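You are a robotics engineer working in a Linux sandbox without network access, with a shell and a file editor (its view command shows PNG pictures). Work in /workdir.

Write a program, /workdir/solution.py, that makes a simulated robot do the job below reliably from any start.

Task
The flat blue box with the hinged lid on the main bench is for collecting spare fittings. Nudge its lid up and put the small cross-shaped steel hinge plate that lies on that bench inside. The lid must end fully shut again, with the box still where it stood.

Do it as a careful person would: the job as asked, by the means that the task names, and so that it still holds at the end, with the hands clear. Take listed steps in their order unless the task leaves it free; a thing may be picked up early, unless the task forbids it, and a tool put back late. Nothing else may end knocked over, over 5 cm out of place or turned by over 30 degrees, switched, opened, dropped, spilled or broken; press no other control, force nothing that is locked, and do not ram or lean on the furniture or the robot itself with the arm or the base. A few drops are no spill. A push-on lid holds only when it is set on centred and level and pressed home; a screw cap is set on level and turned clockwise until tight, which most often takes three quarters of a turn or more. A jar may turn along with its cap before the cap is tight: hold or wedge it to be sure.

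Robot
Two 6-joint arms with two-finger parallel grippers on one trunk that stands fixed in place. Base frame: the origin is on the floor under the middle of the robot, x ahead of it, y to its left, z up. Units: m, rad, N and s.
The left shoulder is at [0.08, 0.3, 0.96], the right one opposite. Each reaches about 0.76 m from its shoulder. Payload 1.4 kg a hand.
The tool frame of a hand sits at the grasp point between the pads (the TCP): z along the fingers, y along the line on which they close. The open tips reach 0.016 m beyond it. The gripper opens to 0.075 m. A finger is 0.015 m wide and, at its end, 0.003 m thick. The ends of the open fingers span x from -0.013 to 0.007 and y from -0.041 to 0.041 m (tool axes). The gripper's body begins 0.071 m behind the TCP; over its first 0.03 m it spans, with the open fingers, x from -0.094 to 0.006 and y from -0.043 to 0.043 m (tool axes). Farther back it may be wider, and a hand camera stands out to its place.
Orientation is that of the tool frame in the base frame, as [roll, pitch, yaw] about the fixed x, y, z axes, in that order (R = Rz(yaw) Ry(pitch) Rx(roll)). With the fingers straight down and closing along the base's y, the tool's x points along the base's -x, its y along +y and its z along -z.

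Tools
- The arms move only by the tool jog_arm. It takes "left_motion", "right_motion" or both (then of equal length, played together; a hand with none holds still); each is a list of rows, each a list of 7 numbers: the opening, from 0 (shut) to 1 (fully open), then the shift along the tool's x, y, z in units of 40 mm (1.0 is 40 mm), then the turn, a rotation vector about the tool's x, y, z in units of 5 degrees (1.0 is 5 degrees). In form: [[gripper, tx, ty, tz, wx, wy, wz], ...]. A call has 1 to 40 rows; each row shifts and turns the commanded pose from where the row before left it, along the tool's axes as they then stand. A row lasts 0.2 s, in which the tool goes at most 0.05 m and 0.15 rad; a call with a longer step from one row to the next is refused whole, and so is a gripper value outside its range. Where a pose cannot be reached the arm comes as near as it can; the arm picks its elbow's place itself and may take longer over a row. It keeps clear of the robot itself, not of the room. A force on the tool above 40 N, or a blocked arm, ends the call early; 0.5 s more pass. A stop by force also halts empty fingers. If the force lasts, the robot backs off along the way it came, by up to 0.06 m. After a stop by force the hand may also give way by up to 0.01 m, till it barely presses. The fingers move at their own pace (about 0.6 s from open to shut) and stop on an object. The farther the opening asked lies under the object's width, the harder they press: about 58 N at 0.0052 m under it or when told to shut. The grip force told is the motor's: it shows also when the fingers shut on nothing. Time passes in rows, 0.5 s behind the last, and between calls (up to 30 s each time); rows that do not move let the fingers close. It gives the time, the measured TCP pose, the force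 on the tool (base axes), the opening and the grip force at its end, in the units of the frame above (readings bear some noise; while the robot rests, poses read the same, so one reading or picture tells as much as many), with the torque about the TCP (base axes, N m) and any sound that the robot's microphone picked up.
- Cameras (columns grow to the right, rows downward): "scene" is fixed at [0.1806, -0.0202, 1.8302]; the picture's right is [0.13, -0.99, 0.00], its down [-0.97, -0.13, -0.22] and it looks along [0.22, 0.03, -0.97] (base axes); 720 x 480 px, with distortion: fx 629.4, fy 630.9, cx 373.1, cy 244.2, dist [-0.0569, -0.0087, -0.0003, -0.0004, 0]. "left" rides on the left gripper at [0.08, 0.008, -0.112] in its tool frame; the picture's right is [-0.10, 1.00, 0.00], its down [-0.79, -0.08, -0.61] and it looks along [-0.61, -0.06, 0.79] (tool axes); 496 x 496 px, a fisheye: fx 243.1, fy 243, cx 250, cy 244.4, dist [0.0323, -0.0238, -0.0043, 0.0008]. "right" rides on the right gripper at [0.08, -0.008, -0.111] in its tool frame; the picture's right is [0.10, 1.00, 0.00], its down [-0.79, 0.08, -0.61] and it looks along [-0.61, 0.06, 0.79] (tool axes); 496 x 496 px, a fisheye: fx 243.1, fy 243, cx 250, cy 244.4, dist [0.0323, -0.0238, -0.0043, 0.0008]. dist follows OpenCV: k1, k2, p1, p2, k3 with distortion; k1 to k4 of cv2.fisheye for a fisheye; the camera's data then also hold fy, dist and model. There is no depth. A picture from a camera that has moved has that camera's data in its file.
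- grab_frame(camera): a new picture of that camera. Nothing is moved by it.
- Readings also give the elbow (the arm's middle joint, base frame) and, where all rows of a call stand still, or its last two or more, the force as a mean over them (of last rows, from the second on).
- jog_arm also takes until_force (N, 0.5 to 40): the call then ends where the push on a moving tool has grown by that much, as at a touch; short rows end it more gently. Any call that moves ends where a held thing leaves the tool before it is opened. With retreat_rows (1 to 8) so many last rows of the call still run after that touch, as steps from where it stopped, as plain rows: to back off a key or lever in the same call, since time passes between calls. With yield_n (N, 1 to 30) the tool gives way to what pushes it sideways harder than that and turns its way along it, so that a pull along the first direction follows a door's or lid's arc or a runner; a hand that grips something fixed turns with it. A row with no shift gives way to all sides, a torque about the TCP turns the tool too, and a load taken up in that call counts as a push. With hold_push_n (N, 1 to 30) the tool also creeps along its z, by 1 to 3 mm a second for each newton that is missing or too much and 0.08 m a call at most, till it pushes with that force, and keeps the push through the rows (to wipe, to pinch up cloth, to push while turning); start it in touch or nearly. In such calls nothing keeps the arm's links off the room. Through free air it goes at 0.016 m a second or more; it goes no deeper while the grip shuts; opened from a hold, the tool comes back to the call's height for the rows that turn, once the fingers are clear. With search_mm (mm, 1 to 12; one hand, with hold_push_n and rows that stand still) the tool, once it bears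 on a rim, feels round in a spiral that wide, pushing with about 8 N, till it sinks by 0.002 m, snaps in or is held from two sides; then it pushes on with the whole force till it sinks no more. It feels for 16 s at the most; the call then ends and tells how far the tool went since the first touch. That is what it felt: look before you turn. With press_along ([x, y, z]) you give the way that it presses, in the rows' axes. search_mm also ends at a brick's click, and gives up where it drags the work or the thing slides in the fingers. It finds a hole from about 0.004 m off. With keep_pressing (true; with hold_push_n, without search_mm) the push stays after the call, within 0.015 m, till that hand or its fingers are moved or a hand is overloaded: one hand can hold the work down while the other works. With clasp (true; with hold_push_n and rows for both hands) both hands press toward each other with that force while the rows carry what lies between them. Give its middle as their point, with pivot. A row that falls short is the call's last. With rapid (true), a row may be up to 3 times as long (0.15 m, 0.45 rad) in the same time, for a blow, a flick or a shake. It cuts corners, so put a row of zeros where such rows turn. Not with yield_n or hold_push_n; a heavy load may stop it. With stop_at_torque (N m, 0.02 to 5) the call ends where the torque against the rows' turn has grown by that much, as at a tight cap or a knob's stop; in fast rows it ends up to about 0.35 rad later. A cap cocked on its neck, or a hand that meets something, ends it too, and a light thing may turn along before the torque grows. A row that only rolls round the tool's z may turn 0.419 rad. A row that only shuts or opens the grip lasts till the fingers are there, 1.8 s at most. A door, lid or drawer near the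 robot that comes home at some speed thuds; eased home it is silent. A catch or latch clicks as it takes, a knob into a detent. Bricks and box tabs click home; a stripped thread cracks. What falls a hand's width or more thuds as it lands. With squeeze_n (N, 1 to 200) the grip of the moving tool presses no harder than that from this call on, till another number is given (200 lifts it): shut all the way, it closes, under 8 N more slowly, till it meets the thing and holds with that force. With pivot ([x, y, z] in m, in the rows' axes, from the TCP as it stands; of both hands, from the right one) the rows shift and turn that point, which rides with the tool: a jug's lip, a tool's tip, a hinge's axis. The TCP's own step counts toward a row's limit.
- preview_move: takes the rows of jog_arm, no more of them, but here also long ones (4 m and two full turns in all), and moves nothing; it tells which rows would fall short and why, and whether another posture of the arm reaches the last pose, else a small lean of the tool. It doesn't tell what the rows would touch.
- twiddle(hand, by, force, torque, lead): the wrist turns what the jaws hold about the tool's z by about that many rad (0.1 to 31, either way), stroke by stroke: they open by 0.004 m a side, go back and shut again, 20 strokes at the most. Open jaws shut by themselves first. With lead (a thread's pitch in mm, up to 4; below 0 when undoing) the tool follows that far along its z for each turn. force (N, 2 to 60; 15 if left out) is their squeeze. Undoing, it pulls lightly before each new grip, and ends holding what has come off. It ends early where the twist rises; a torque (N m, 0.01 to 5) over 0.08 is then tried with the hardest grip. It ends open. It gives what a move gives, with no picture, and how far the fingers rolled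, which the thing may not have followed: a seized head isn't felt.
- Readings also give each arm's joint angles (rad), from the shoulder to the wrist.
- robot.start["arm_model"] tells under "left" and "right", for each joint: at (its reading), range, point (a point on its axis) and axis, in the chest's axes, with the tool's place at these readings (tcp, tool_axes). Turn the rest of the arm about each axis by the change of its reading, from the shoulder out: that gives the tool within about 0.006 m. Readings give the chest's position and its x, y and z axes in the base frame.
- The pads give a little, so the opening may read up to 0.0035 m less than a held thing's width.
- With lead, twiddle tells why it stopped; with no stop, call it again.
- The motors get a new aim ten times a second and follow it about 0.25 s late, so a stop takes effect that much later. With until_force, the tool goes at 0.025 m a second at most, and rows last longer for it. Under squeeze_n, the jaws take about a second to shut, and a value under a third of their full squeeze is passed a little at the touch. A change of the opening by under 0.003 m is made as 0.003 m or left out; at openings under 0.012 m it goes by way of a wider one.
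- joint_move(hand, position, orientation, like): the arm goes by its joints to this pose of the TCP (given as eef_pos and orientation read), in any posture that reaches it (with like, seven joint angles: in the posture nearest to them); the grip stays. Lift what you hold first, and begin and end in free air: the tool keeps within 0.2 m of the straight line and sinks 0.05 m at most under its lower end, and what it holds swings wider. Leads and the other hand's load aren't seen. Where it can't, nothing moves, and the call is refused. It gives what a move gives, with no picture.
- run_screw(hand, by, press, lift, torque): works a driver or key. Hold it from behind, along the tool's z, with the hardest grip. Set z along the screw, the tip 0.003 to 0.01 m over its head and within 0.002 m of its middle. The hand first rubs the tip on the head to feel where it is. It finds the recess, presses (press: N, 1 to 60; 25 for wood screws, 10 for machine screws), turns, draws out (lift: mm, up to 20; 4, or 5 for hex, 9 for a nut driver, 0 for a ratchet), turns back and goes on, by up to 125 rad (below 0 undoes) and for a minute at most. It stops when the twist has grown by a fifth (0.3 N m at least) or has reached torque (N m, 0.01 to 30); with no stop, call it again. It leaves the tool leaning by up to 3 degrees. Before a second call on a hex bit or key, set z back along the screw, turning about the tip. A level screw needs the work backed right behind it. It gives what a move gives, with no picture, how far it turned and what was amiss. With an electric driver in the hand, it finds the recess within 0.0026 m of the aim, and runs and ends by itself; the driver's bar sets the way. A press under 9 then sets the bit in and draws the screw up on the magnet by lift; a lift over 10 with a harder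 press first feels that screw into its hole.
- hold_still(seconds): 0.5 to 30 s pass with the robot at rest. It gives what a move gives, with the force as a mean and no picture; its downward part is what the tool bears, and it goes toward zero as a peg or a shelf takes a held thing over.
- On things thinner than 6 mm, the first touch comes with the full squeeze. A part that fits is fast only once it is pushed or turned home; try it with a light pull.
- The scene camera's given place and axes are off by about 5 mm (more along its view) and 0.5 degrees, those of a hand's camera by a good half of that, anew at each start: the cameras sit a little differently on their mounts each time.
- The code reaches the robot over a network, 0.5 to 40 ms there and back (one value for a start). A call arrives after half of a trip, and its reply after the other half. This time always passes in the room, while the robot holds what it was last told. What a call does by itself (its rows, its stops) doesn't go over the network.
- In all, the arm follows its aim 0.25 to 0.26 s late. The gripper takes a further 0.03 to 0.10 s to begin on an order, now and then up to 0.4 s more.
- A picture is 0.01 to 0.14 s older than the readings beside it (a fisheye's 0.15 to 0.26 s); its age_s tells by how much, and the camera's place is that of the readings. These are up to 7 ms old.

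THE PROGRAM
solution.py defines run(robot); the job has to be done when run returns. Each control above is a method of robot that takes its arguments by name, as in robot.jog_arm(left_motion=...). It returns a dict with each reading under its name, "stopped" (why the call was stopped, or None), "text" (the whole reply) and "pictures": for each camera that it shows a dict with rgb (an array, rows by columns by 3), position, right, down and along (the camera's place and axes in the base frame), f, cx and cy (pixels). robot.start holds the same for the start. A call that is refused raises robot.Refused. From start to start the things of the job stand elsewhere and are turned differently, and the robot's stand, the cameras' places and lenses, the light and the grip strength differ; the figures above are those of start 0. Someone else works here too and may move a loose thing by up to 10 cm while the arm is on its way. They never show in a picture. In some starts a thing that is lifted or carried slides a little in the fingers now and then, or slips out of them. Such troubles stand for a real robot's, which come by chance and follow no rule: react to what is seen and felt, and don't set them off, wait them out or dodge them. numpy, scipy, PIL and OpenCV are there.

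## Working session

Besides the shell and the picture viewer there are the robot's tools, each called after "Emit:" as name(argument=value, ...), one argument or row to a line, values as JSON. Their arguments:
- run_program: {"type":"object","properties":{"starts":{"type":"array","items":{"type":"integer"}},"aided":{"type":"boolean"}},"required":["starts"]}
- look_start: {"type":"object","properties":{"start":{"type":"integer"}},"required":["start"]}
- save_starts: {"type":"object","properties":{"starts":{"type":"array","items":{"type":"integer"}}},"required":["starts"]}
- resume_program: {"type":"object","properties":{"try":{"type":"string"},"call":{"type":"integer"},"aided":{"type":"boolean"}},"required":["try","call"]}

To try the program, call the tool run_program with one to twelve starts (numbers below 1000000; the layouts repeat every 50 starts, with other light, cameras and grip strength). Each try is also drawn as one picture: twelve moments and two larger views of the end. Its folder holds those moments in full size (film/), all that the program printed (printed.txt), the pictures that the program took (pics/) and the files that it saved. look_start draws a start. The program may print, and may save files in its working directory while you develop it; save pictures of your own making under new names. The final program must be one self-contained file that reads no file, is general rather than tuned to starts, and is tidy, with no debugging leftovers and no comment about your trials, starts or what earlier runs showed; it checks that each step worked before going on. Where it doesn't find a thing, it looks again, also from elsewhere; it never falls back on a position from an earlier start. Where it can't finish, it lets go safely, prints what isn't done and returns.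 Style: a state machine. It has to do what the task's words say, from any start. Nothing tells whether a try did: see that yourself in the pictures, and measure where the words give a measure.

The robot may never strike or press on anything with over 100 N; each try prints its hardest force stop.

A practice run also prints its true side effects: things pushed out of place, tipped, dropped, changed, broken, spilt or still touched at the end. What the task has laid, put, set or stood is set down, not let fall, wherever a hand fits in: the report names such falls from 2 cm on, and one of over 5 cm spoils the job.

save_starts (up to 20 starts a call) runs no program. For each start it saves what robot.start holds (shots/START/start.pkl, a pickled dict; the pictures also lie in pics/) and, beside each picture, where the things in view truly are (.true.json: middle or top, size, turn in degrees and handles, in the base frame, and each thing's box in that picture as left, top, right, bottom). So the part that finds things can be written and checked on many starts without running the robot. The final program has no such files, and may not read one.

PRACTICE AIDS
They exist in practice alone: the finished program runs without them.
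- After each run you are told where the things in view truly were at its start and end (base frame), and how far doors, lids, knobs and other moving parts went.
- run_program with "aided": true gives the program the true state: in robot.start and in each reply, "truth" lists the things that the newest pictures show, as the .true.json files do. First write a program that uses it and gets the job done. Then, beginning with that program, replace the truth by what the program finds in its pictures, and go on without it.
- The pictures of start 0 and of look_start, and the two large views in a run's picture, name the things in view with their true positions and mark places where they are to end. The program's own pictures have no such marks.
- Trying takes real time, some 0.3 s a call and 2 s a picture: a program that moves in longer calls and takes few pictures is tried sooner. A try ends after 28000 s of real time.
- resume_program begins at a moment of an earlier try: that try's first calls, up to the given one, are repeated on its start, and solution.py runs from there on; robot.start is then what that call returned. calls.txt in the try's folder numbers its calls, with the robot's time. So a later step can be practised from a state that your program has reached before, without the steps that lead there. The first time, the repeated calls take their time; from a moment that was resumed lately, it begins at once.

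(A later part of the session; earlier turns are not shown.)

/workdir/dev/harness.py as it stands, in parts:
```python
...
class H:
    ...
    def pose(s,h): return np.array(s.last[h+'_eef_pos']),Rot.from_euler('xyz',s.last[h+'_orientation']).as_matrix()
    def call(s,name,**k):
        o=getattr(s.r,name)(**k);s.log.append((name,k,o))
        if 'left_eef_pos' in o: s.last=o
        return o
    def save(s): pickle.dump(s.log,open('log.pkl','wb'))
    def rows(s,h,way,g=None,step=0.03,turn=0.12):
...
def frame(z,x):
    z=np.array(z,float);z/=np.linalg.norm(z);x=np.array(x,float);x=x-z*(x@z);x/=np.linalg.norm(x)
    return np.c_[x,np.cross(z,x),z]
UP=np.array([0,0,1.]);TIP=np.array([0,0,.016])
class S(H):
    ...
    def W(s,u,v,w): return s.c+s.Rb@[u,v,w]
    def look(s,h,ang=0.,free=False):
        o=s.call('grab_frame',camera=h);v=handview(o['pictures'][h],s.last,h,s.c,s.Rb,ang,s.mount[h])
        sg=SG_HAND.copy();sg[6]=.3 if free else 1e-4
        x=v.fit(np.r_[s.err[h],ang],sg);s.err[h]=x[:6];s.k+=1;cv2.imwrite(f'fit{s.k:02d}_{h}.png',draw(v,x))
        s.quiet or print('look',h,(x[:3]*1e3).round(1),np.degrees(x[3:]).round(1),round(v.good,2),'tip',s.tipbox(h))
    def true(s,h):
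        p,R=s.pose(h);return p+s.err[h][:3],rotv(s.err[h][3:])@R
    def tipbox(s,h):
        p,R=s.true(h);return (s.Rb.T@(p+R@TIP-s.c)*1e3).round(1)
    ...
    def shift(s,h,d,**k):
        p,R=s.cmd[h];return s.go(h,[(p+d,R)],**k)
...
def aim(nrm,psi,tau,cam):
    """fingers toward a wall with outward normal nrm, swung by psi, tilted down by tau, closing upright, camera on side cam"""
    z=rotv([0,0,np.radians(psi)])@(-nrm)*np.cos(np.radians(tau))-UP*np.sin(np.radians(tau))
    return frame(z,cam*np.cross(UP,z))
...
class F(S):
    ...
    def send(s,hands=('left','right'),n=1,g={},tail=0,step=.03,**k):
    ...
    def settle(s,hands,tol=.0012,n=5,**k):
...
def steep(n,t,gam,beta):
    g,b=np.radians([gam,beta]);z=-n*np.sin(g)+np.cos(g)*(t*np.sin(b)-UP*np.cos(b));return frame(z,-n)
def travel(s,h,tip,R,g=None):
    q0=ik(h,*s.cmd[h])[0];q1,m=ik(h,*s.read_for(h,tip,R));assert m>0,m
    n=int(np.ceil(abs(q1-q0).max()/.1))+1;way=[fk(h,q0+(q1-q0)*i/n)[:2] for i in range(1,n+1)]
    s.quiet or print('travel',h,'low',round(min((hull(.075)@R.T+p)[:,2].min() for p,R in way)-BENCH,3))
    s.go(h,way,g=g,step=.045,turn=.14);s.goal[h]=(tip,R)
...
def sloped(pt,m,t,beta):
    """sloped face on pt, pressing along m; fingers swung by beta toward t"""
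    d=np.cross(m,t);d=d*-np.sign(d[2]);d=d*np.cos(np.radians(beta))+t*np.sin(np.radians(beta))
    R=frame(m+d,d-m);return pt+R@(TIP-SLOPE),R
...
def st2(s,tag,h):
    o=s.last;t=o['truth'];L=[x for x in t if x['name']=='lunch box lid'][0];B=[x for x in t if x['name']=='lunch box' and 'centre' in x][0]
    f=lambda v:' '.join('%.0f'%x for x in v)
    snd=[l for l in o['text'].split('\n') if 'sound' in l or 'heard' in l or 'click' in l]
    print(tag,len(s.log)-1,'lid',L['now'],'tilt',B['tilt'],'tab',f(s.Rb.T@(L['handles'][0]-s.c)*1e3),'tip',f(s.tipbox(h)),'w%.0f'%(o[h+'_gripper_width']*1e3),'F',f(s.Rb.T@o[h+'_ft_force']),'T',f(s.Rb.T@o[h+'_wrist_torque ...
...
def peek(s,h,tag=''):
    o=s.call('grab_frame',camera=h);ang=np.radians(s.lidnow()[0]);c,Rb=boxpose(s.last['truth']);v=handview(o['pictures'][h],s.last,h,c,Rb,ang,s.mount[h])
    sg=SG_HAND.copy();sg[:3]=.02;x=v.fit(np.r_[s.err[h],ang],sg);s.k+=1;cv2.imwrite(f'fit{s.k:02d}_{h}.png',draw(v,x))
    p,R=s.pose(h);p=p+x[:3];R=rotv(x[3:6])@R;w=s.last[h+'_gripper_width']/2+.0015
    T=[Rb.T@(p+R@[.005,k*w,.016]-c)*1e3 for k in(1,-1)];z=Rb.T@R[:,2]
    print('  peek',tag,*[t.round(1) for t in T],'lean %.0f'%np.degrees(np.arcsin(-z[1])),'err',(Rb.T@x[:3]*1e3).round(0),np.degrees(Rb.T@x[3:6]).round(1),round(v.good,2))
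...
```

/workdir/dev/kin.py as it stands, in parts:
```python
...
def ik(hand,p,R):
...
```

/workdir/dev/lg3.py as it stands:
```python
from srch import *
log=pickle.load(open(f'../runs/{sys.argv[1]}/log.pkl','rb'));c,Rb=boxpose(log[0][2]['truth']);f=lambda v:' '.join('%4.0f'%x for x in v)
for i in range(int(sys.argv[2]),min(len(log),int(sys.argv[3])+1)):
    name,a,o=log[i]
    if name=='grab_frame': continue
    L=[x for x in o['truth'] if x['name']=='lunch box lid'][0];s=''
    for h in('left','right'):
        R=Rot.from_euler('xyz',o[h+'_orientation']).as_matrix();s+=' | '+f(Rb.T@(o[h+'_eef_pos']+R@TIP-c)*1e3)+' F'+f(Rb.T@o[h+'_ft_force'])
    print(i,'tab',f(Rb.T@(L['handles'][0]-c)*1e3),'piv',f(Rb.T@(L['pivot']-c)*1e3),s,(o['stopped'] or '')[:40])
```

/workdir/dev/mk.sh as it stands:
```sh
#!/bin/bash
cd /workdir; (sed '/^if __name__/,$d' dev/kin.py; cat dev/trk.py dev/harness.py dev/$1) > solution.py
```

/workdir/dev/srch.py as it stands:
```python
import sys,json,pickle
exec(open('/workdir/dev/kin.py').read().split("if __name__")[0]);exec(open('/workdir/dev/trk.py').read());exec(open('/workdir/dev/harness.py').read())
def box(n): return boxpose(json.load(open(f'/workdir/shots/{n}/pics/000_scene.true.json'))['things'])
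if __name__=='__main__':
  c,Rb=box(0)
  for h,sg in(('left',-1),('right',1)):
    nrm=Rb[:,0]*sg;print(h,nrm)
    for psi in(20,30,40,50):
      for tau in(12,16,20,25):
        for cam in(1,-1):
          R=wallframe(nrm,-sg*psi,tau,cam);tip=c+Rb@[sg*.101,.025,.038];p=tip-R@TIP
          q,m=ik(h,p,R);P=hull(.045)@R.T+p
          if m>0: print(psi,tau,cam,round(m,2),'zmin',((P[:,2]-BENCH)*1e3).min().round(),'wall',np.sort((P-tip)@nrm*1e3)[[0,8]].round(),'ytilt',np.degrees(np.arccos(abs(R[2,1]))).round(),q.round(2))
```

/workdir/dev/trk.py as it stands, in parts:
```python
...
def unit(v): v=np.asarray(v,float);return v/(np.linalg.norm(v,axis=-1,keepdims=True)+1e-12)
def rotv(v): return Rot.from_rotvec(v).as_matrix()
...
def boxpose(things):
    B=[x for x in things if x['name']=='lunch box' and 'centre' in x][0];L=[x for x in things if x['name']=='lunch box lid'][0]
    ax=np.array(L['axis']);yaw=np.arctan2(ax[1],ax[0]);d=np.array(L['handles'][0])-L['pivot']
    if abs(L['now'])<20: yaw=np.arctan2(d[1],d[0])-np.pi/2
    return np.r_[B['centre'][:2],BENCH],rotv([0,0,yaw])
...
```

Emit:
resume_program(
  try="035_start138",
  call=20,
  aided=true,
)

```text
start 138: the program ran to its end; ended at 41 s after 33 calls; force stops 0; side effects: lunch box is still touched; lunch box lid is still touched; picture: runs/042_start138/film.png
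truly, at the start (base frame, m): hinge plate middle [0.505, 0.274, 0.884], turned -70.0 degrees; lunch box top [0.479, 0.034, 0.884], turned 161.0 degrees; round knob middle [0.535, -0.238, 0.892], turned 90.0 degrees; lunch box middle [0.479, 0.034, 0.901], turned 161.0 degrees; lunch box lid middle [0.48, 0.037, 0.947], turned to -0.0 degrees (shut 0.0, open 105.0); filled trim board middle [0.7, -0.35, 0.889], turned -88.0 degrees; freshly glued block middle [0.41, 0.69, 0.905], turned -88.0 degrees; freshly glued block middle [0.47, 0.69, 0.905], turned -90.0 degrees; dark pine sample middle [0.575, 0.64, 0.89], turned -87.0 degrees; middle runner screw middle [0.74, 0.35, 0.91], slid to 0.0 (shut 0.0, open 0.014); right runner screw middle [0.74, 0.24, 0.896], slid to 0.014 (shut 0.0, open 0.014); mitred return piece middle [0.67, -0.55, 0.889], turned -90.0 degrees
truly, at the end (base frame, m): lunch box lid middle [0.479, 0.032, 0.949], turned to 0.0 degrees (shut 0.0, open 105.0); lunch box middle [0.479, 0.03, 0.903], turned 162.0 degrees; round knob middle [0.535, -0.238, 0.892], turned 90.0 degrees; right runner screw middle [0.74, 0.24, 0.896], slid to 0.014 (shut 0.0, open 0.014); marked drawer front middle [0.74, -0.03, 0.901], turned -90.0 degrees; middle runner screw middle [0.74, 0.35, 0.91], slid to 0.0 (shut 0.0, open 0.014); filled trim board middle [0.7, -0.35, 0.889], turned -88.0 degrees
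truly, parts that move: lunch box lid turns from 0 (shut) to 105 (open) degrees: -0 at the start, -0 to -0 on the way, 0 at the end; middle runner screw slides from 0 (shut) to 14 (open) mm: 0 at the start, 0 to 0 on the way, 0 at the end; right runner screw slides from 0 (shut) to 14 (open) mm: 14 at the start, 14 to 14 on the way, 14 at the end
start r read -39.1 -68.7 54.1 | true -65.9 -63.3 50.1 ; -3.0 -65.0 50.4 ; rot -0.7 -3.3 -1.3 F -1.5 -13.0 1.5 0.94
-1 r read -39.0 -69.8 47.3 | true -65.6 -64.5 43.9 ; -2.6 -66.3 43.5 ; rot -1.2 -3.3 -1.1 F -0.4 -11.9 5.1 0.97
-1 r read -38.9 -70.3 42.8 | true -65.7 -64.4 39.7 ; -2.8 -66.0 39.4 ; rot -1.6 -3.3 -1.4 F 1.3 -11.9 5.6 0.96
-1 r read -38.7 -70.3 42.2 | true -65.9 -64.0 39.2 ; -3.1 -65.9 39.3 ; rot -0.4 -3.3 -1.6 F 0.9 -13.8 8.3 0.95
start l read -26.2 62.1 37.5 | true -59.5 66.7 33.0 ; 12.6 71.0 43.8 ; rot -1.1 6.4 2.8 F -2.0 12.5 -3.6 1.0
-1 l read -25.6 61.9 35.4 | true -58.9 66.4 30.8 ; 13.1 70.1 42.6 ; rot -1.0 6.4 2.9 F 1.8 14.0 -0.5 1.0
-1 l read -26.1 60.3 27.5 | true -59.4 65.2 22.4 ; 12.4 67.6 35.1 ; rot -0.9 6.4 2.9 F 1.1 12.5 -1.1 0.95
-1 l read -26.2 59.5 22.0 | true -59.7 64.3 17.1 ; 12.1 66.7 30.0 ; rot -0.8 6.5 3.0 F -0.2 12.1 -0.8 0.93
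1 l read -26.8 60.1 24.3 | true -59.9 65.0 19.5 ; 12.0 67.2 31.9 ; rot -0.8 6.5 2.9 F -4.4 11.4 -2.3 0.93
1 l read -26.4 60.6 28.5 | true -59.8 65.4 23.4 ; 12.1 67.6 35.7 ; rot -0.9 6.4 2.9 F -2.9 11.4 -2.4 0.94
1 l read -27.0 61.6 33.0 | true -60.7 66.1 28.2 ; 11.3 68.2 39.9 ; rot -0.9 6.5 3.2 F -3.1 10.9 -3.6 0.93
1 l read -28.0 61.1 37.4 | true -61.4 66.1 29.2 ; 10.7 68.2 40.5 ; rot -2.2 6.4 2.7 F -2.7 10.2 -3.8 1.0
```

```bash
cd /workdir/dev; cat > e24.py <<'E'
def run(robot):
    h=F(robot);n=h.Rb[:,1];u=h.Rb[:,0];L,Rt='left','right';f_=lambda v:' '.join('%.0f'%x for x in v)
    for a in(L,Rt):
        if h.mount[a] is None: h.mount[a]=np.zeros(3)
    def rebox(): h.c,h.Rb=boxpose(h.last['truth'])
    def tab(): return [x for x in h.last['truth'] if x['name']=='lunch box lid'][0]['handles'][0][2]*1e3-930
    try:
        for a in(L,Rt): h.shift(a,UP*.11)
        for name,R in(('outer 55',rotv(-n*.96)@frame(-UP,-n)),):
            A=h.W(-.02,.02,.073);print(ik(L,A-R@TIP,R)[1])
            h.travel(L,A+UP*.06,R,0);h.settle([L],tol=.004);h.look(L);h.goal[L]=(A+UP*.003,R);h.settle([L],tol=.003);h.goal[L]=(A,R)
            h.wr[L]=np.r_[-UP*15,0,0,0];h.send([L],n=4);t0=h.tipbox(L);out=[]
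            for k in range(1,9):
                h.wr[L]=np.r_[-UP*15-n*1.7*k,0,0,0];h.send([L]);Fb=h.Rb.T@h.last['left_ft_force'];c=boxpose(h.last['truth'])[0]
                d=t0[1]-h.tipbox(L)[1];out.append('%.0f,%.0f:%.0f/%.0f'%(d,(h.c-c)@n*1e3,Fb[1],Fb[2]))
                if d>15 or h.last['stopped']: break
            print(name,' '.join(out));h.wr[L]=np.zeros(6);h.goal[L]=(A+UP*.08+n*.05,R);h.send([L],n=4)
        t=np.radians(38);RB=frame(n*np.cos(t)-UP*np.sin(t),-UP);rebox()
        B=h.W(-.03,-.069,.057)+RB[:,0]*.005;h.travel(Rt,B-n*.02+UP*.09,RB,.8);h.goal[Rt]=(B-n*.02+UP*.04,RB);h.send([Rt]);h.look(Rt)
        for name,R in(('end-on 15',aim(n,15,20,-1)),('end-on 40',aim(n,40,20,-1))):
            rebox();n=h.Rb[:,1];B=h.W(-.04,-.069,.057)+RB[:,0]*.005;A=h.W(-.045,.069,.036)
            if ik(L,A-R@TIP,R)[1]<.03: print(name,'no reach',ik(L,A-R@TIP,R));continue
            h.travel(L,A+n*.03+UP*.08,R,0);h.goal[L]=(A+n*.03+UP*.03,R);h.settle([L],tol=.003);h.look(L)
            h.goal={L:(A+n*.005,R),Rt:(B-n*.004,RB)};h.settle([L,Rt],tol=.002);h.goal={L:(A,R),Rt:(B,RB)}
            for N in(5,10,16):
                h.wr[L]=np.r_[-n*N+UP*.15*N,0,0,0];h.wr[Rt]=np.r_[(n-.3*UP)*N,0,0,0];h.send(n=2)
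            z0=h.tipbox(L)[2];out=[]
            for k in range(10):
                Fb=h.Rb.T@h.last['left_ft_force'];out.append('%.0f(%.0f):%.0f/%.0f'%(h.tipbox(L)[2],tab(),Fb[2],Fb[1]))
                if h.tipbox(L)[2]<z0-10 or h.last['stopped']: break
                h.shift(L,-UP*.006)
            print(name,' '.join(out),'T',h.last['left_wrist_torque']);h.call('grab_frame',camera=L)
            h.wr={a:np.zeros(6) for a in(L,Rt)};h.send(n=4);h.goal={L:(A+n*.03,R),Rt:(B-n*.015+UP*.005,RB)};h.send(n=2);h.goal[L]=(A+n*.03+UP*.07,R);h.send([L])
    finally: h.save()
E
./mk.sh e24.py
```

```text
(no output)
```

Emit:
run_program(
  starts=[138],
  aided=true,
)

```text
start 138: the program crashed; ended at 20 s after 14 calls; force stops 0; side effects: none; picture: runs/043_start138/film.png
truly, at the start (base frame, m): hinge plate middle [0.505, 0.274, 0.884], turned -70.0 degrees; lunch box top [0.479, 0.034, 0.884], turned 161.0 degrees; round knob middle [0.535, -0.238, 0.892], turned 90.0 degrees; lunch box middle [0.479, 0.034, 0.901], turned 161.0 degrees; lunch box lid middle [0.48, 0.037, 0.947], turned to -0.0 degrees (shut 0.0, open 105.0); filled trim board middle [0.7, -0.35, 0.889], turned -88.0 degrees; freshly glued block middle [0.41, 0.69, 0.905], turned -88.0 degrees; freshly glued block middle [0.47, 0.69, 0.905], turned -90.0 degrees; dark pine sample middle [0.575, 0.64, 0.89], turned -87.0 degrees; middle runner screw middle [0.74, 0.35, 0.91], slid to 0.0 (shut 0.0, open 0.014); right runner screw middle [0.74, 0.24, 0.896], slid to 0.014 (shut 0.0, open 0.014); mitred return piece middle [0.67, -0.55, 0.889], turned -90.0 degrees
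truly, at the end (base frame, m): hinge plate middle [0.505, 0.274, 0.884], turned -70.0 degrees; lunch box lid middle [0.482, 0.034, 0.947], turned to -0.0 degrees (shut 0.0, open 105.0); lunch box middle [0.481, 0.032, 0.902], turned 161.0 degrees; round knob middle [0.535, -0.238, 0.892], turned 90.0 degrees; marked drawer front middle [0.74, -0.03, 0.901], turned -90.0 degrees; right runner screw middle [0.74, 0.24, 0.896], slid to 0.014 (shut 0.0, open 0.014); filled trim board middle [0.7, -0.35, 0.889], turned -88.0 degrees; middle runner screw middle [0.74, 0.35, 0.91], slid to 0.0 (shut 0.0, open 0.014)
truly, parts that move: lunch box lid turns from 0 (shut) to 105 (open) degrees: -0 at the start, -0 to -0 on the way, -0 at the end; middle runner screw slides from 0 (shut) to 14 (open) mm: 0 at the start, 0 to 0 on the way, 0 at the end; right runner screw slides from 0 (shut) to 14 (open) mm: 14 at the start, 14 to 14 on the way, 14 at the end
0.39205890442795055
!! stopped in row 6 (left hand): the arm was blocked (hand on something outside); the commanded pose is now the measured one []
outer 55 5,1:2/-1 15,1:1/-1
Traceback (most recent call last):
  File "solution.py", line 395, in run
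    h.travel(L,A+n*.03+UP*.08,R,0);h.goal[L]=(A+n*.03+UP*.03,R);h.settle([L],tol=.003);h.look(L)
    ~~~~~~~~^^^^^^^^^^^^^^^^^^^^^^
  File "solution.py", line 347, in travel
    q0=ik(h,*s.cmd[h])[0];q1,m=ik(h,*s.read_for(h,tip,R));assert m>0,m
                                                                 ^^^
AssertionError: -0.06606091305938433
```

```bash
cd /workdir/dev; cat > g3.py <<'E'
from srch import *
c,Rb=box(38);n=Rb[:,1];u=Rb[:,0];W=lambda *p:c+Rb@p
for psi in(15,25,35,45):
  for tau in(20,30):
    R=aim(n,psi,tau,-1);A=W(-.045,.069,.036);print(psi,tau,[round(ik('left',A+d-R@TIP,R)[1],2) for d in(0,n*.03+UP*.08)],end='; ')
E
python g3.py; python lg3.py 043_start138 2 6
```

```text
15 20 [np.float64(0.32), np.float64(-0.07)]; 15 30 [np.float64(0.46), np.float64(-0.01)]; 25 20 [np.float64(0.34), np.float64(0.32)]; 25 30 [np.float64(0.51), np.float64(0.44)]; 35 20 [np.float64(0.43), np.float64(0.38)]; 35 30 [np.float64(0.58), np.float64(0.55)]; 45 20 [np.float64(0.56), np.float64(0.5)]; 45 30 [np.float64(0.69), np.float64(0.64)]; 2 tab   -0   72   50 piv   -0  -71   44  | -247  198   96 F   1   -0   -2 |  -56 -371   93 F  -1   -0   -2 
3 tab   -0   72   50 piv   -0  -71   44  |  -20   22  130 F   8    0    2 |  -56 -371   93 F  -0    0   -1 
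4 tab   -0   72   50 piv   -0  -71   44  |  -21   22  129 F   3    0    2 |  -56 -371   93 F   0    1   -1 
6 tab   -0   72   50 piv   -0  -71   44  |  -27    9  103 F   4   -1    2 |  -56 -371   93 F   0   -1   -1 
```

```bash
cd /workdir/dev; sed -i "s/for name,R in(('outer 55'.*/for name,R in():/; s/('end-on 15',aim(n,15,20,-1)),('end-on 40',aim(n,40,20,-1))/('end-on 25',aim(n,25,24,-1)),('end-on 45',aim(n,45,24,-1))/" e24.py; ./mk.sh e24.py
```

```text
(no output)
```

Emit:
run_program(
  starts=[138],
  aided=true,
)

```text
start 138: the program ran to its end; ended at 42 s after 43 calls; force stops 0; side effects: none; picture: runs/044_start138/film.png
truly, at the start (base frame, m): hinge plate middle [0.505, 0.274, 0.884], turned -70.0 degrees; lunch box top [0.479, 0.034, 0.884], turned 161.0 degrees; round knob middle [0.535, -0.238, 0.892], turned 90.0 degrees; lunch box middle [0.479, 0.034, 0.901], turned 161.0 degrees; lunch box lid middle [0.48, 0.037, 0.947], turned to -0.0 degrees (shut 0.0, open 105.0); filled trim board middle [0.7, -0.35, 0.889], turned -88.0 degrees; freshly glued block middle [0.41, 0.69, 0.905], turned -88.0 degrees; freshly glued block middle [0.47, 0.69, 0.905], turned -90.0 degrees; dark pine sample middle [0.575, 0.64, 0.89], turned -87.0 degrees; middle runner screw middle [0.74, 0.35, 0.91], slid to 0.0 (shut 0.0, open 0.014); right runner screw middle [0.74, 0.24, 0.896], slid to 0.014 (shut 0.0, open 0.014); mitred return piece middle [0.67, -0.55, 0.889], turned -90.0 degrees
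truly, at the end (base frame, m): hinge plate middle [0.505, 0.274, 0.884], turned -70.0 degrees; lunch box lid middle [0.478, 0.032, 0.947], turned to -0.0 degrees (shut 0.0, open 105.0); lunch box middle [0.477, 0.029, 0.902], turned 161.0 degrees; round knob middle [0.535, -0.238, 0.892], turned 90.0 degrees; right runner screw middle [0.74, 0.24, 0.896], slid to 0.014 (shut 0.0, open 0.014); marked drawer front middle [0.74, -0.03, 0.901], turned -90.0 degrees; middle runner screw middle [0.74, 0.35, 0.91], slid to 0.0 (shut 0.0, open 0.014); filled trim board middle [0.7, -0.35, 0.889], turned -88.0 degrees
truly, parts that move: lunch box lid turns from 0 (shut) to 105 (open) degrees: -0 at the start, -0 to -0 on the way, -0 at the end; middle runner screw slides from 0 (shut) to 14 (open) mm: 0 at the start, 0 to 0 on the way, 0 at the end; right runner screw slides from 0 (shut) to 14 (open) mm: 14 at the start, 14 to 14 on the way, 14 at the end; left runner screw slides from 0 (shut) to 14 (open) mm: 0 at the start, 0 to 0 on the way, 0 at the end
end-on 25 40(1):-3/12 40(1):-2/15 38(1):-0/14 32(1):-1/12 27(1):2/11 T [0.18, -0.04, 0.05]
end-on 45 39(1):-3/16 39(1):-1/16 36(1):0/16 29(1):-1/15 T [0.04, 0.02, 0.01]
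```

Emit:
run_program(
  starts=[38,88],
  aided=true,
)

```text
start 38: the program ran to its end; ended at 40 s after 41 calls; force stops 0; side effects: none; picture: runs/045_start38/film.png
truly, at the start (base frame, m): hinge plate middle [0.505, 0.274, 0.884], turned -70.0 degrees; lunch box top [0.479, 0.034, 0.884], turned 161.0 degrees; round knob middle [0.535, -0.238, 0.892], turned 90.0 degrees; lunch box middle [0.479, 0.034, 0.901], turned 161.0 degrees; lunch box lid middle [0.48, 0.037, 0.947], turned to -0.0 degrees (shut 0.0, open 105.0); filled trim board middle [0.7, -0.35, 0.889], turned -88.0 degrees; freshly glued block middle [0.41, 0.69, 0.905], turned -88.0 degrees; freshly glued block middle [0.47, 0.69, 0.905], turned -90.0 degrees; dark pine sample middle [0.575, 0.64, 0.89], turned -87.0 degrees; middle runner screw middle [0.74, 0.35, 0.91], slid to 0.0 (shut 0.0, open 0.014); right runner screw middle [0.74, 0.24, 0.896], slid to 0.014 (shut 0.0, open 0.014); mitred return piece middle [0.67, -0.55, 0.889], turned -90.0 degrees
truly, at the end (base frame, m): hinge plate middle [0.505, 0.274, 0.884], turned -70.0 degrees; lunch box lid middle [0.479, 0.034, 0.947], turned to -0.0 degrees (shut 0.0, open 105.0); lunch box middle [0.478, 0.032, 0.902], turned 161.0 degrees; round knob middle [0.535, -0.238, 0.892], turned 90.0 degrees; right runner screw middle [0.74, 0.24, 0.896], slid to 0.014 (shut 0.0, open 0.014); marked drawer front middle [0.74, -0.03, 0.901], turned -90.0 degrees; middle runner screw middle [0.74, 0.35, 0.91], slid to 0.0 (shut 0.0, open 0.014); left runner screw middle [0.74, 0.46, 0.91], slid to 0.0 (shut 0.0, open 0.014); filled trim board middle [0.7, -0.35, 0.889], turned -88.0 degrees
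truly, parts that move: lunch box lid turns from 0 (shut) to 105 (open) degrees: -0 at the start, -0 to -0 on the way, -0 at the end; middle runner screw slides from 0 (shut) to 14 (open) mm: 0 at the start, 0 to 0 on the way, 0 at the end; right runner screw slides from 0 (shut) to 14 (open) mm: 14 at the start, 14 to 14 on the way, 14 at the end; left runner screw slides from 0 (shut) to 14 (open) mm: 0 at the start, 0 to 0 on the way, 0 at the end
end-on 25 40(1):-4/17 38(1):-2/15 35(1):-1/10 33(1):-0/13 27(1):-0/14 T [0.06, -0.02, -0.03]
end-on 45 32(1):-1/15 34(1):-1/16 28(1):-0/17 21(1):1/14 T [0.1, -0.03, 0.04]

start 88: the program ran to its end; ended at 39 s after 40 calls; force stops 0; side effects: none; picture: runs/045_start88/film.png
truly, at the start (base frame, m): hinge plate middle [0.505, 0.274, 0.884], turned -70.0 degrees; lunch box top [0.479, 0.034, 0.884], turned 161.0 degrees; round knob middle [0.535, -0.238, 0.892], turned 90.0 degrees; lunch box middle [0.479, 0.034, 0.901], turned 161.0 degrees; lunch box lid middle [0.48, 0.037, 0.947], turned to -0.0 degrees (shut 0.0, open 105.0); filled trim board middle [0.7, -0.35, 0.889], turned -88.0 degrees; freshly glued block middle [0.41, 0.69, 0.905], turned -88.0 degrees; freshly glued block middle [0.47, 0.69, 0.905], turned -90.0 degrees; dark pine sample middle [0.575, 0.64, 0.89], turned -87.0 degrees; mitred return piece middle [0.67, -0.55, 0.889], turned -90.0 degrees
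truly, at the end (base frame, m): hinge plate middle [0.505, 0.274, 0.884], turned -70.0 degrees; lunch box lid middle [0.477, 0.032, 0.947], turned to -0.0 degrees (shut 0.0, open 105.0); lunch box middle [0.476, 0.03, 0.902], turned 162.0 degrees; round knob middle [0.535, -0.238, 0.892], turned 90.0 degrees; marked drawer front middle [0.74, -0.03, 0.901], turned -90.0 degrees; filled trim board middle [0.7, -0.35, 0.889], turned -88.0 degrees
truly, parts that move: lunch box lid turns from 0 (shut) to 105 (open) degrees: -0 at the start, -0 to -0 on the way, -0 at the end; left runner screw slides from 0 (shut) to 14 (open) mm: 0 at the start, 0 to 0 on the way, 0 at the end; middle runner screw slides from 0 (shut) to 14 (open) mm: 0 at the start, 0 to 0 on the way, 0 at the end
end-on 25 39(1):-2/15 36(1):-1/13 31(1):-1/13 25(1):-2/16 T [0.1, -0.02, -0.01]
end-on 45 34(1):-5/15 34(1):-0/15 27(1):1/13 21(1):1/15 T [0.1, 0.05, 0.08]
```

```bash
cd /workdir/dev; cat > e25.py <<'E'
def run(robot):
    h=F(robot);n=h.Rb[:,1];u=h.Rb[:,0];L,Rt='left','right'
    for a in(L,Rt):
        if h.mount[a] is None: h.mount[a]=np.zeros(3)
    def rebox(): h.c,h.Rb=boxpose(h.last['truth'])
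    try:
        for a in(L,Rt): h.shift(a,UP*.11)
        R=rotv(-n*.45)@frame(-UP,-n)
        for name,at,dr in(('top +n',(-.01,0.),n),('top -u',(0.,.01),-u),('top -n',(-.02,.01),-n),('top +u',(-.02,0.),u)):
            rebox();A=h.W(*at,.073)
            h.travel(L,A+UP*.05,R,0);h.settle([L],tol=.004);h.look(L);h.goal[L]=(A+UP*.003,R);h.settle([L],tol=.003);h.goal[L]=(A,R)
            h.wr[L]=np.r_[-UP*15,0,0,0];h.send([L],n=4);t0=h.true(L);t0=t0[0]+t0[1]@TIP;out=[];c0=boxpose(h.last['truth'])[0]
            for k in range(1,12):
                h.wr[L]=np.r_[-UP*15+dr*1.7*k,0,0,0];h.send([L]);Fb=np.array(h.last['left_ft_force']);c=boxpose(h.last['truth'])[0]
                t=h.true(L);d=(t[0]+t[1]@TIP-t0)@dr*1e3;out.append('%.0f,%.0f:%.0f/%.0f'%(d,(c-c0)@dr*1e3,-Fb@dr,Fb[2]))
                if d>20 or h.last['stopped']: break
            print(name,' '.join(out));h.wr[L]=np.r_[-UP*15,0,0,0];h.goal[L]=(A+dr*.02,R);h.send([L],n=2);h.wr[L]=np.zeros(6);h.goal[L]=(A+UP*.05+dr*.02,R);h.send([L],n=4)
        rebox();n=h.Rb[:,1];u=h.Rb[:,0];R=steep(n,u,12,0);A=h.W(0,.0695,.043)-R[:,0]*.006;print('margin',ik(L,A-R@TIP,R)[1],ik(L,A+UP*.04-R@TIP,R)[1])
        h.travel(L,A+n*.02+UP*.04,R,1);h.look(L);h.goal[L]=(A+n*.015,R);h.settle([L]);h.look(L);h.settle([L],tol=.0008);h.goal[L]=(A,R);h.settle([L]);h.peek(L)
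        h.send([L],g={L:0},tail=4);h.st2('shut',L);h.peek(L)
        for k in range(3): h.shift(L,UP*.012);h.st2('lift',L)
        h.shift(L,-UP*.036);h.send([L],g={L:1},tail=3)
    finally: h.save()
E
./mk.sh e25.py
```

```text
(no output)
```

Emit:
run_program(
  starts=[38],
  aided=true,
)

```text
start 38: the program ran to its end; ended at 92 s after 107 calls; force stops 0; side effects: none; picture: runs/046_start38/film.png
truly, at the start (base frame, m): hinge plate middle [0.505, 0.274, 0.884], turned -70.0 degrees; lunch box top [0.479, 0.034, 0.884], turned 161.0 degrees; round knob middle [0.535, -0.238, 0.892], turned 90.0 degrees; lunch box middle [0.479, 0.034, 0.901], turned 161.0 degrees; lunch box lid middle [0.48, 0.037, 0.947], turned to -0.0 degrees (shut 0.0, open 105.0); filled trim board middle [0.7, -0.35, 0.889], turned -88.0 degrees; freshly glued block middle [0.41, 0.69, 0.905], turned -88.0 degrees; freshly glued block middle [0.47, 0.69, 0.905], turned -90.0 degrees; dark pine sample middle [0.575, 0.64, 0.89], turned -87.0 degrees; middle runner screw middle [0.74, 0.35, 0.91], slid to 0.0 (shut 0.0, open 0.014); right runner screw middle [0.74, 0.24, 0.896], slid to 0.014 (shut 0.0, open 0.014); mitred return piece middle [0.67, -0.55, 0.889], turned -90.0 degrees
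truly, at the end (base frame, m): hinge plate middle [0.505, 0.274, 0.884], turned -70.0 degrees; lunch box lid middle [0.471, 0.061, 0.947], turned to -0.0 degrees (shut 0.0, open 105.0); lunch box middle [0.47, 0.058, 0.902], turned 163.0 degrees; round knob middle [0.535, -0.238, 0.892], turned 90.0 degrees; marked drawer front middle [0.74, -0.03, 0.901], turned -90.0 degrees; filled trim board middle [0.7, -0.35, 0.889], turned -88.0 degrees; left runner screw middle [0.74, 0.46, 0.91], slid to 0.0 (shut 0.0, open 0.014); cordless drill chuck middle [0.968, 0.13, 1.087], turned to 0.0 degrees (shut 0.0, open 360.0)
truly, parts that move: lunch box lid turns from 0 (shut) to 105 (open) degrees: -0 at the start, -0 to -0 on the way, -0 at the end; middle runner screw slides from 0 (shut) to 14 (open) mm: 0 at the start, 0 to 0 on the way, 0 at the end; right runner screw slides from 0 (shut) to 14 (open) mm: 14 at the start, 14 to 14 on the way, 14 at the end; left runner screw slides from 0 (shut) to 14 (open) mm: 0 at the start, 0 to 0 on the way, 0 at the end; cordless drill chuck turns from 0 (shut) to 360 (open) degrees: 0 at the start, 0 to 0 on the way, 0 at the end
top +n 3,0:1/21 4,0:0/20 5,0:3/20 6,0:4/21 7,0:7/22 12,4:7/19 30,23:6/22
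!! stopped in row 1 (left hand): the arm was blocked (hand on something outside); the commanded pose is now the measured one []
top -u 1,0:-1/19 2,0:-1/18 3,0:2/19 3,0:4/19 -10,0:1/1
top -n 7,0:2/-3 15,0:-1/1 24,0:1/-1
top +u 4,0:4/-1 11,0:5/-1 18,0:4/-1 26,0:2/-0
margin 0.080572691711565 -0.13771570339033667
  peek  [ 17.   60.4 110.2] [ 90.8  61.2 135.5] lean 14 err [  1.   6. -10.] [-1.1  6.3  3.1] 1.0
shut 101 lid -0.0 tilt 0 tab 0 72 51 tip 54 65 121 w0 F -1 -0 -0 T 0 -0 0 
  peek  [ 51.5  61.  121. ] [ 54.4  61.  122. ] lean 14 err [  1.   6. -10.] [-1.3  6.1  3.1] 1.0
lift 103 lid -0.0 tilt 0 tab 0 72 51 tip 49 65 122 w0 F 4 0 -1 T 0 -0 0 
lift 104 lid -0.0 tilt 0 tab 0 72 51 tip 43 66 134 w0 F 1 -1 -3 T 0 -1 0 
lift 105 lid -0.0 tilt 0 tab 0 72 51 tip 37 67 144 w0 F -2 -1 -3 T 0 -0 0
```

```bash
cd /workdir; for r in 012 013; do sed -n '/^def run/,$p' runs/${r}_start48/solution.py | sed -n 5,8p | cut -c1-220; sed 's/.* err mm/err/; s/deg.* F/F/; s/ w .*//' runs/${r}_start48/printed.txt | tr '\n' ';' | tr -s ' ' | cut -c1-1500; echo; done; cd dev; sed -i 's/glob.glob(.*)):/glob.glob("..\/runs\/04[36]*")):/; s/"035" in r\[0\].*:/r[-1]:/' blk.py; python blk.py
```

```text
        for tilt in(20,55):
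            R=frame([np.sin(np.radians(tilt)),0,-np.cos(np.radians(tilt))],[1,0,.5])
            p=np.array([.52,-.45,.91]);h.jm(a,p+UP*.05,R);h.go(a,[(p,R)],g=0)
            for d in([0,0,-.03],[0,0,-.05],[0,0,-.07],[0,0.02,-.07],[0,0.04,-.07],[0,-.02,-.07],[0,-.04,-.07],[.02,0,-.07],[-.02,0,-.07],[-.04,0,-.07],[0,0,-.09],[0,0,0.03]):

        for tilt in(15,35):
            R=frame([np.sin(np.radians(tilt)),0,-np.cos(np.radians(tilt))],[-1,0,-.5])
            p=np.array([.52,-.45,.91]);h.jm(a,p+UP*.05,R);h.go(a,[(p,R)],g=0)
            for d in([0,0,-.03],[0,0,-.05],[0,0,-.07],[0,0.02,-.07],[0,0.04,-.07],[0,-.02,-.07],[0,-.04,-.07],[.02,0,-.07],[-.02,0,-.07],[-.04,0,-.07],[0,0,-.09],[0,0,0.03]):

043_start138 8 l 0.164 [ 0.    0.13  0.1   0.27  0.01 -0.06] 3 6 (left hand): the arm was blocked (hand on s
/046_start38 35 l 0.141 [ 0.01  0.1   0.1   0.31  0.02 -0.06] 19 1 (left hand): the arm was blocked (hand on s
```

```bash
cd /workdir/dev; python - <<'E'
s=open('harness.py').read()
s=s.replace("        if 'left_eef_pos' in o: s.last=o\n","        if 'left_eef_pos' in o: s.last=o\n        if o.get('stopped'): s.cmd={h:s.pose(h) for h in('left','right')}\n")
open('harness.py','w').write(s)
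s=open('e25.py').read()
s=s.replace("        R=rotv(-n*.45)@frame(-UP,-n)\n        for name,at,dr in(('top +n',(-.01,0.),n),('top -u',(0.,.01),-u),('top -n',(-.02,.01),-n),('top +u',(-.02,0.),u)):",
"        for name,at,dr in((38,(-.02,0.),n),(48,(-.02,.01),-n),(58,(-.02,.0),n)):\n            R=rotv(-n*np.radians(name))@frame(-UP,-n)")
s=s.replace("-UP*15","-UP*10").replace("1.7*k","1.3*k").replace("steep(n,u,12,0)","steep(n,u,22,0)").replace("A+n*.02+UP*.04,R,1);h.look(L)","A+n*.03+UP*.035,R,1);h.look(L)")
s=s.replace("        rebox();n=h.Rb","        h.travel(L,h.W(-.05,.13,.14),R,1)\n        rebox();n=h.Rb").replace("steep(n,u,22,0)","rotv(-n*.06)@steep(n,u,22,0)")
open('e25.py','w').write(s)
E
./mk.sh e25.py; cat > g4.py <<'E'
from srch import *
c,Rb=box(38);n=Rb[:,1];u=Rb[:,0];W=lambda *p:c+Rb@p
for g in(5,12,22,32):
  R=rotv(-n*.06)@steep(n,u,g,0);print(g,[ik('left',W(0,.0695,.043)+d-R@TIP,R)[1].round(2) for d in(0,n*.03+UP*.035,n*.045+UP*.035)])
E
python g4.py
```

```text
5 [np.float64(0.1), np.float64(-0.16), np.float64(-0.21)]
12 [np.float64(0.12), np.float64(-0.16), np.float64(-0.0)]
22 [np.float64(0.12), np.float64(-0.19), np.float64(-0.01)]
32 [np.float64(0.1), np.float64(-0.0), np.float64(-0.03)]
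```

Emit:
run_program(
  starts=[38],
  aided=true,
)

```text
start 38: the program ran to its end; ended at 71 s after 76 calls; force stops 0; side effects: none; picture: runs/047_start38/film.png
truly, at the start (base frame, m): hinge plate middle [0.505, 0.274, 0.884], turned -70.0 degrees; lunch box top [0.479, 0.034, 0.884], turned 161.0 degrees; round knob middle [0.535, -0.238, 0.892], turned 90.0 degrees; lunch box middle [0.479, 0.034, 0.901], turned 161.0 degrees; lunch box lid middle [0.48, 0.037, 0.947], turned to -0.0 degrees (shut 0.0, open 105.0); filled trim board middle [0.7, -0.35, 0.889], turned -88.0 degrees; freshly glued block middle [0.41, 0.69, 0.905], turned -88.0 degrees; freshly glued block middle [0.47, 0.69, 0.905], turned -90.0 degrees; dark pine sample middle [0.575, 0.64, 0.89], turned -87.0 degrees; middle runner screw middle [0.74, 0.35, 0.91], slid to 0.0 (shut 0.0, open 0.014); right runner screw middle [0.74, 0.24, 0.896], slid to 0.014 (shut 0.0, open 0.014); mitred return piece middle [0.67, -0.55, 0.889], turned -90.0 degrees
truly, at the end (base frame, m): hinge plate middle [0.505, 0.274, 0.884], turned -70.0 degrees; lunch box lid middle [0.449, 0.055, 0.947], turned to -0.0 degrees (shut 0.0, open 105.0); lunch box middle [0.448, 0.053, 0.902], turned 170.0 degrees; round knob middle [0.535, -0.238, 0.892], turned 90.0 degrees; right runner screw middle [0.74, 0.24, 0.896], slid to 0.014 (shut 0.0, open 0.014); marked drawer front middle [0.74, -0.03, 0.901], turned -90.0 degrees; middle runner screw middle [0.74, 0.35, 0.91], slid to 0.0 (shut 0.0, open 0.014); left runner screw middle [0.74, 0.46, 0.91], slid to 0.0 (shut 0.0, open 0.014); filled trim board middle [0.7, -0.35, 0.889], turned -88.0 degrees
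truly, parts that move: lunch box lid turns from 0 (shut) to 105 (open) degrees: -0 at the start, -0 to -0 on the way, -0 at the end; middle runner screw slides from 0 (shut) to 14 (open) mm: 0 at the start, 0 to 0 on the way, 0 at the end; right runner screw slides from 0 (shut) to 14 (open) mm: 14 at the start, 14 to 14 on the way, 14 at the end; left runner screw slides from 0 (shut) to 14 (open) mm: 0 at the start, 0 to 0 on the way, 0 at the end
38 2,0:-2/14 4,0:2/14 5,0:1/14 5,0:4/16 6,0:4/15 9,2:4/14 13,6:5/16 30,24:3/12
48 2,1:3/11 4,1:5/12 9,6:4/11 11,7:6/10 20,16:5/9 27,23:5/10
58 3,0:0/11 3,0:-0/11 4,0:2/12 11,7:0/12 18,12:2/10 25,19:4/11
!! stopped in row 2 (left hand): the arm was blocked (hand on something outside); the commanded pose is now the measured one []
margin 0.1632419204004294 -0.022750901852538252
  peek  [-40.3  73.1  42.2] [37.5 74.  47.5] lean 22 err [ 1.  6. -2.] [-1.1  5.9  3.3] 1.0
shut 70 lid -0.0 tilt 0 tab -31 63 51 tip 2 74 41 w0 F -1 -1 0 T -0 -1 0 
  peek  [31.9 75.3 44. ] [34.9 74.8 44.2] lean 22 err [ 2.  5. -3.] [0.4 6.  3. ] 1.0
lift 72 lid -0.0 tilt 0 tab -32 62 51 tip -0 74 52 w0 F -8 -0 -2 T 0 -1 -0 
lift 73 lid -0.0 tilt 0 tab -32 62 51 tip 0 74 64 w0 F -12 -2 -3 T 0 -0 -0 
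lift 74 lid -0.0 tilt 0 tab -32 62 51 tip 0 73 77 w0 F -12 -2 -5 T 1 -1 -0
```

```bash
cd /workdir/dev; cat > e26.py <<'E'
def run(robot):
    h=F(robot);n=h.Rb[:,1];u=h.Rb[:,0];L,Rt='left','right'
    for a in(L,Rt):
        if h.mount[a] is None: h.mount[a]=np.zeros(3)
    def tab(): return [x for x in h.last['truth'] if x['name']=='lunch box lid'][0]['handles'][0][2]*1e3-930
    def slide(tag,d,k,span):
        for sg in(1,-1):
            t0=h.tipbox(L);out=[]
            for i in range(k):
                h.shift(L,h.Rb@d*sg*.007,tail=2);Fb=h.Rb.T@h.last['left_ft_force'];x=(h.tipbox(L)-t0)@d
                out.append('%.0f:%.1f'%(x,Fb@d))
                if abs(x)>span or h.last['stopped']: break
            print(tag,sg,' '.join(out),'N %.0f tab %.0f'%(Fb[1],tab()))
    try:
        for a in(L,Rt): h.shift(a,UP*.11)
        m=unit(n-1.0*UP);E=h.W(-.04,-.0625,.0715);B,RB=sloped(E,m,u,25);R=aim(n,35,24,-1);A=h.W(-.05,.069,.036)
        for a,t,Rr in((Rt,B-m*.02,RB),(L,A+n*.02,R)):
            h.travel(a,t+UP*.08,Rr,0);h.goal[a]=(t+UP*.03,Rr);h.send([a]);h.look(a);h.goal[a]=(t,Rr);h.settle([a],tol=.002)
        slide('free z',-UP,3,11);slide('free u',np.array([1.,0,0]),4,11)
        h.goal={L:(A+n*.004,R),Rt:(B-m*.004,RB)};h.settle([L,Rt],tol=.002);h.goal={L:(A,R),Rt:(B,RB)}
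        for N in(5,12,22):
            h.wr[L]=np.r_[-n*N+UP*.15*N,0,0,0];b=(n-.8*UP)*N;h.wr[Rt]=np.r_[b,np.cross(E-B,b)];h.send(n=2)
        h.st2('load',L);h.st2('brace',Rt)
        slide('wall z',-UP,8,9);slide('wall u',np.array([1.,0,0]),8,9);h.call('grab_frame',camera=L);h.call('grab_frame',camera=Rt)
        h.wr={a:np.zeros(6) for a in(L,Rt)};h.send(n=4)
    finally: h.save()
E
./mk.sh e26.py
```

```text
(no output)
```

Emit:
run_program(
  starts=[38],
  aided=true,
)

```text
start 38: the program crashed; ended at 3 s after 2 calls; force stops 0; side effects: none; picture: runs/048_start38/film.png
truly, at the start (base frame, m): hinge plate middle [0.505, 0.274, 0.884], turned -70.0 degrees; lunch box top [0.479, 0.034, 0.884], turned 161.0 degrees; round knob middle [0.535, -0.238, 0.892], turned 90.0 degrees; lunch box middle [0.479, 0.034, 0.901], turned 161.0 degrees; lunch box lid middle [0.48, 0.037, 0.947], turned to -0.0 degrees (shut 0.0, open 105.0); filled trim board middle [0.7, -0.35, 0.889], turned -88.0 degrees; freshly glued block middle [0.41, 0.69, 0.905], turned -88.0 degrees; freshly glued block middle [0.47, 0.69, 0.905], turned -90.0 degrees; dark pine sample middle [0.575, 0.64, 0.89], turned -87.0 degrees; middle runner screw middle [0.74, 0.35, 0.91], slid to 0.0 (shut 0.0, open 0.014); right runner screw middle [0.74, 0.24, 0.896], slid to 0.014 (shut 0.0, open 0.014); mitred return piece middle [0.67, -0.55, 0.889], turned -90.0 degrees
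truly, at the end (base frame, m): hinge plate middle [0.505, 0.274, 0.884], turned -70.0 degrees; round knob middle [0.535, -0.238, 0.892], turned 90.0 degrees; lunch box lid middle [0.48, 0.037, 0.947], turned to -0.0 degrees (shut 0.0, open 105.0); lunch box middle [0.479, 0.034, 0.901], turned 161.0 degrees; filled trim board middle [0.7, -0.35, 0.889], turned -88.0 degrees; freshly glued block middle [0.41, 0.69, 0.905], turned -88.0 degrees; freshly glued block middle [0.47, 0.69, 0.905], turned -90.0 degrees; middle runner screw middle [0.74, 0.35, 0.91], slid to 0.0 (shut 0.0, open 0.014); dark pine sample middle [0.575, 0.64, 0.89], turned -87.0 degrees; right runner screw middle [0.74, 0.24, 0.896], slid to 0.014 (shut 0.0, open 0.014)
truly, parts that move: lunch box lid turns from 0 (shut) to 105 (open) degrees: -0 at the start, -0 to -0 on the way, -0 at the end; middle runner screw slides from 0 (shut) to 14 (open) mm: 0 at the start, 0 to 0 on the way, 0 at the end; right runner screw slides from 0 (shut) to 14 (open) mm: 14 at the start, 14 to 14 on the way, 14 at the end
Traceback (most recent call last):
  File "solution.py", line 391, in run
    h.travel(a,t+UP*.08,Rr,0);h.goal[a]=(t+UP*.03,Rr);h.send([a]);h.look(a);h.goal[a]=(t,Rr);h.settle([a],tol=.002)
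    ~~~~~~~~^^^^^^^^^^^^^^^^^
  File "solution.py", line 348, in travel
    q0=ik(h,*s.cmd[h])[0];q1,m=ik(h,*s.read_for(h,tip,R));assert m>0,m
                                                                 ^^^
AssertionError: -0.10540207997945794
```

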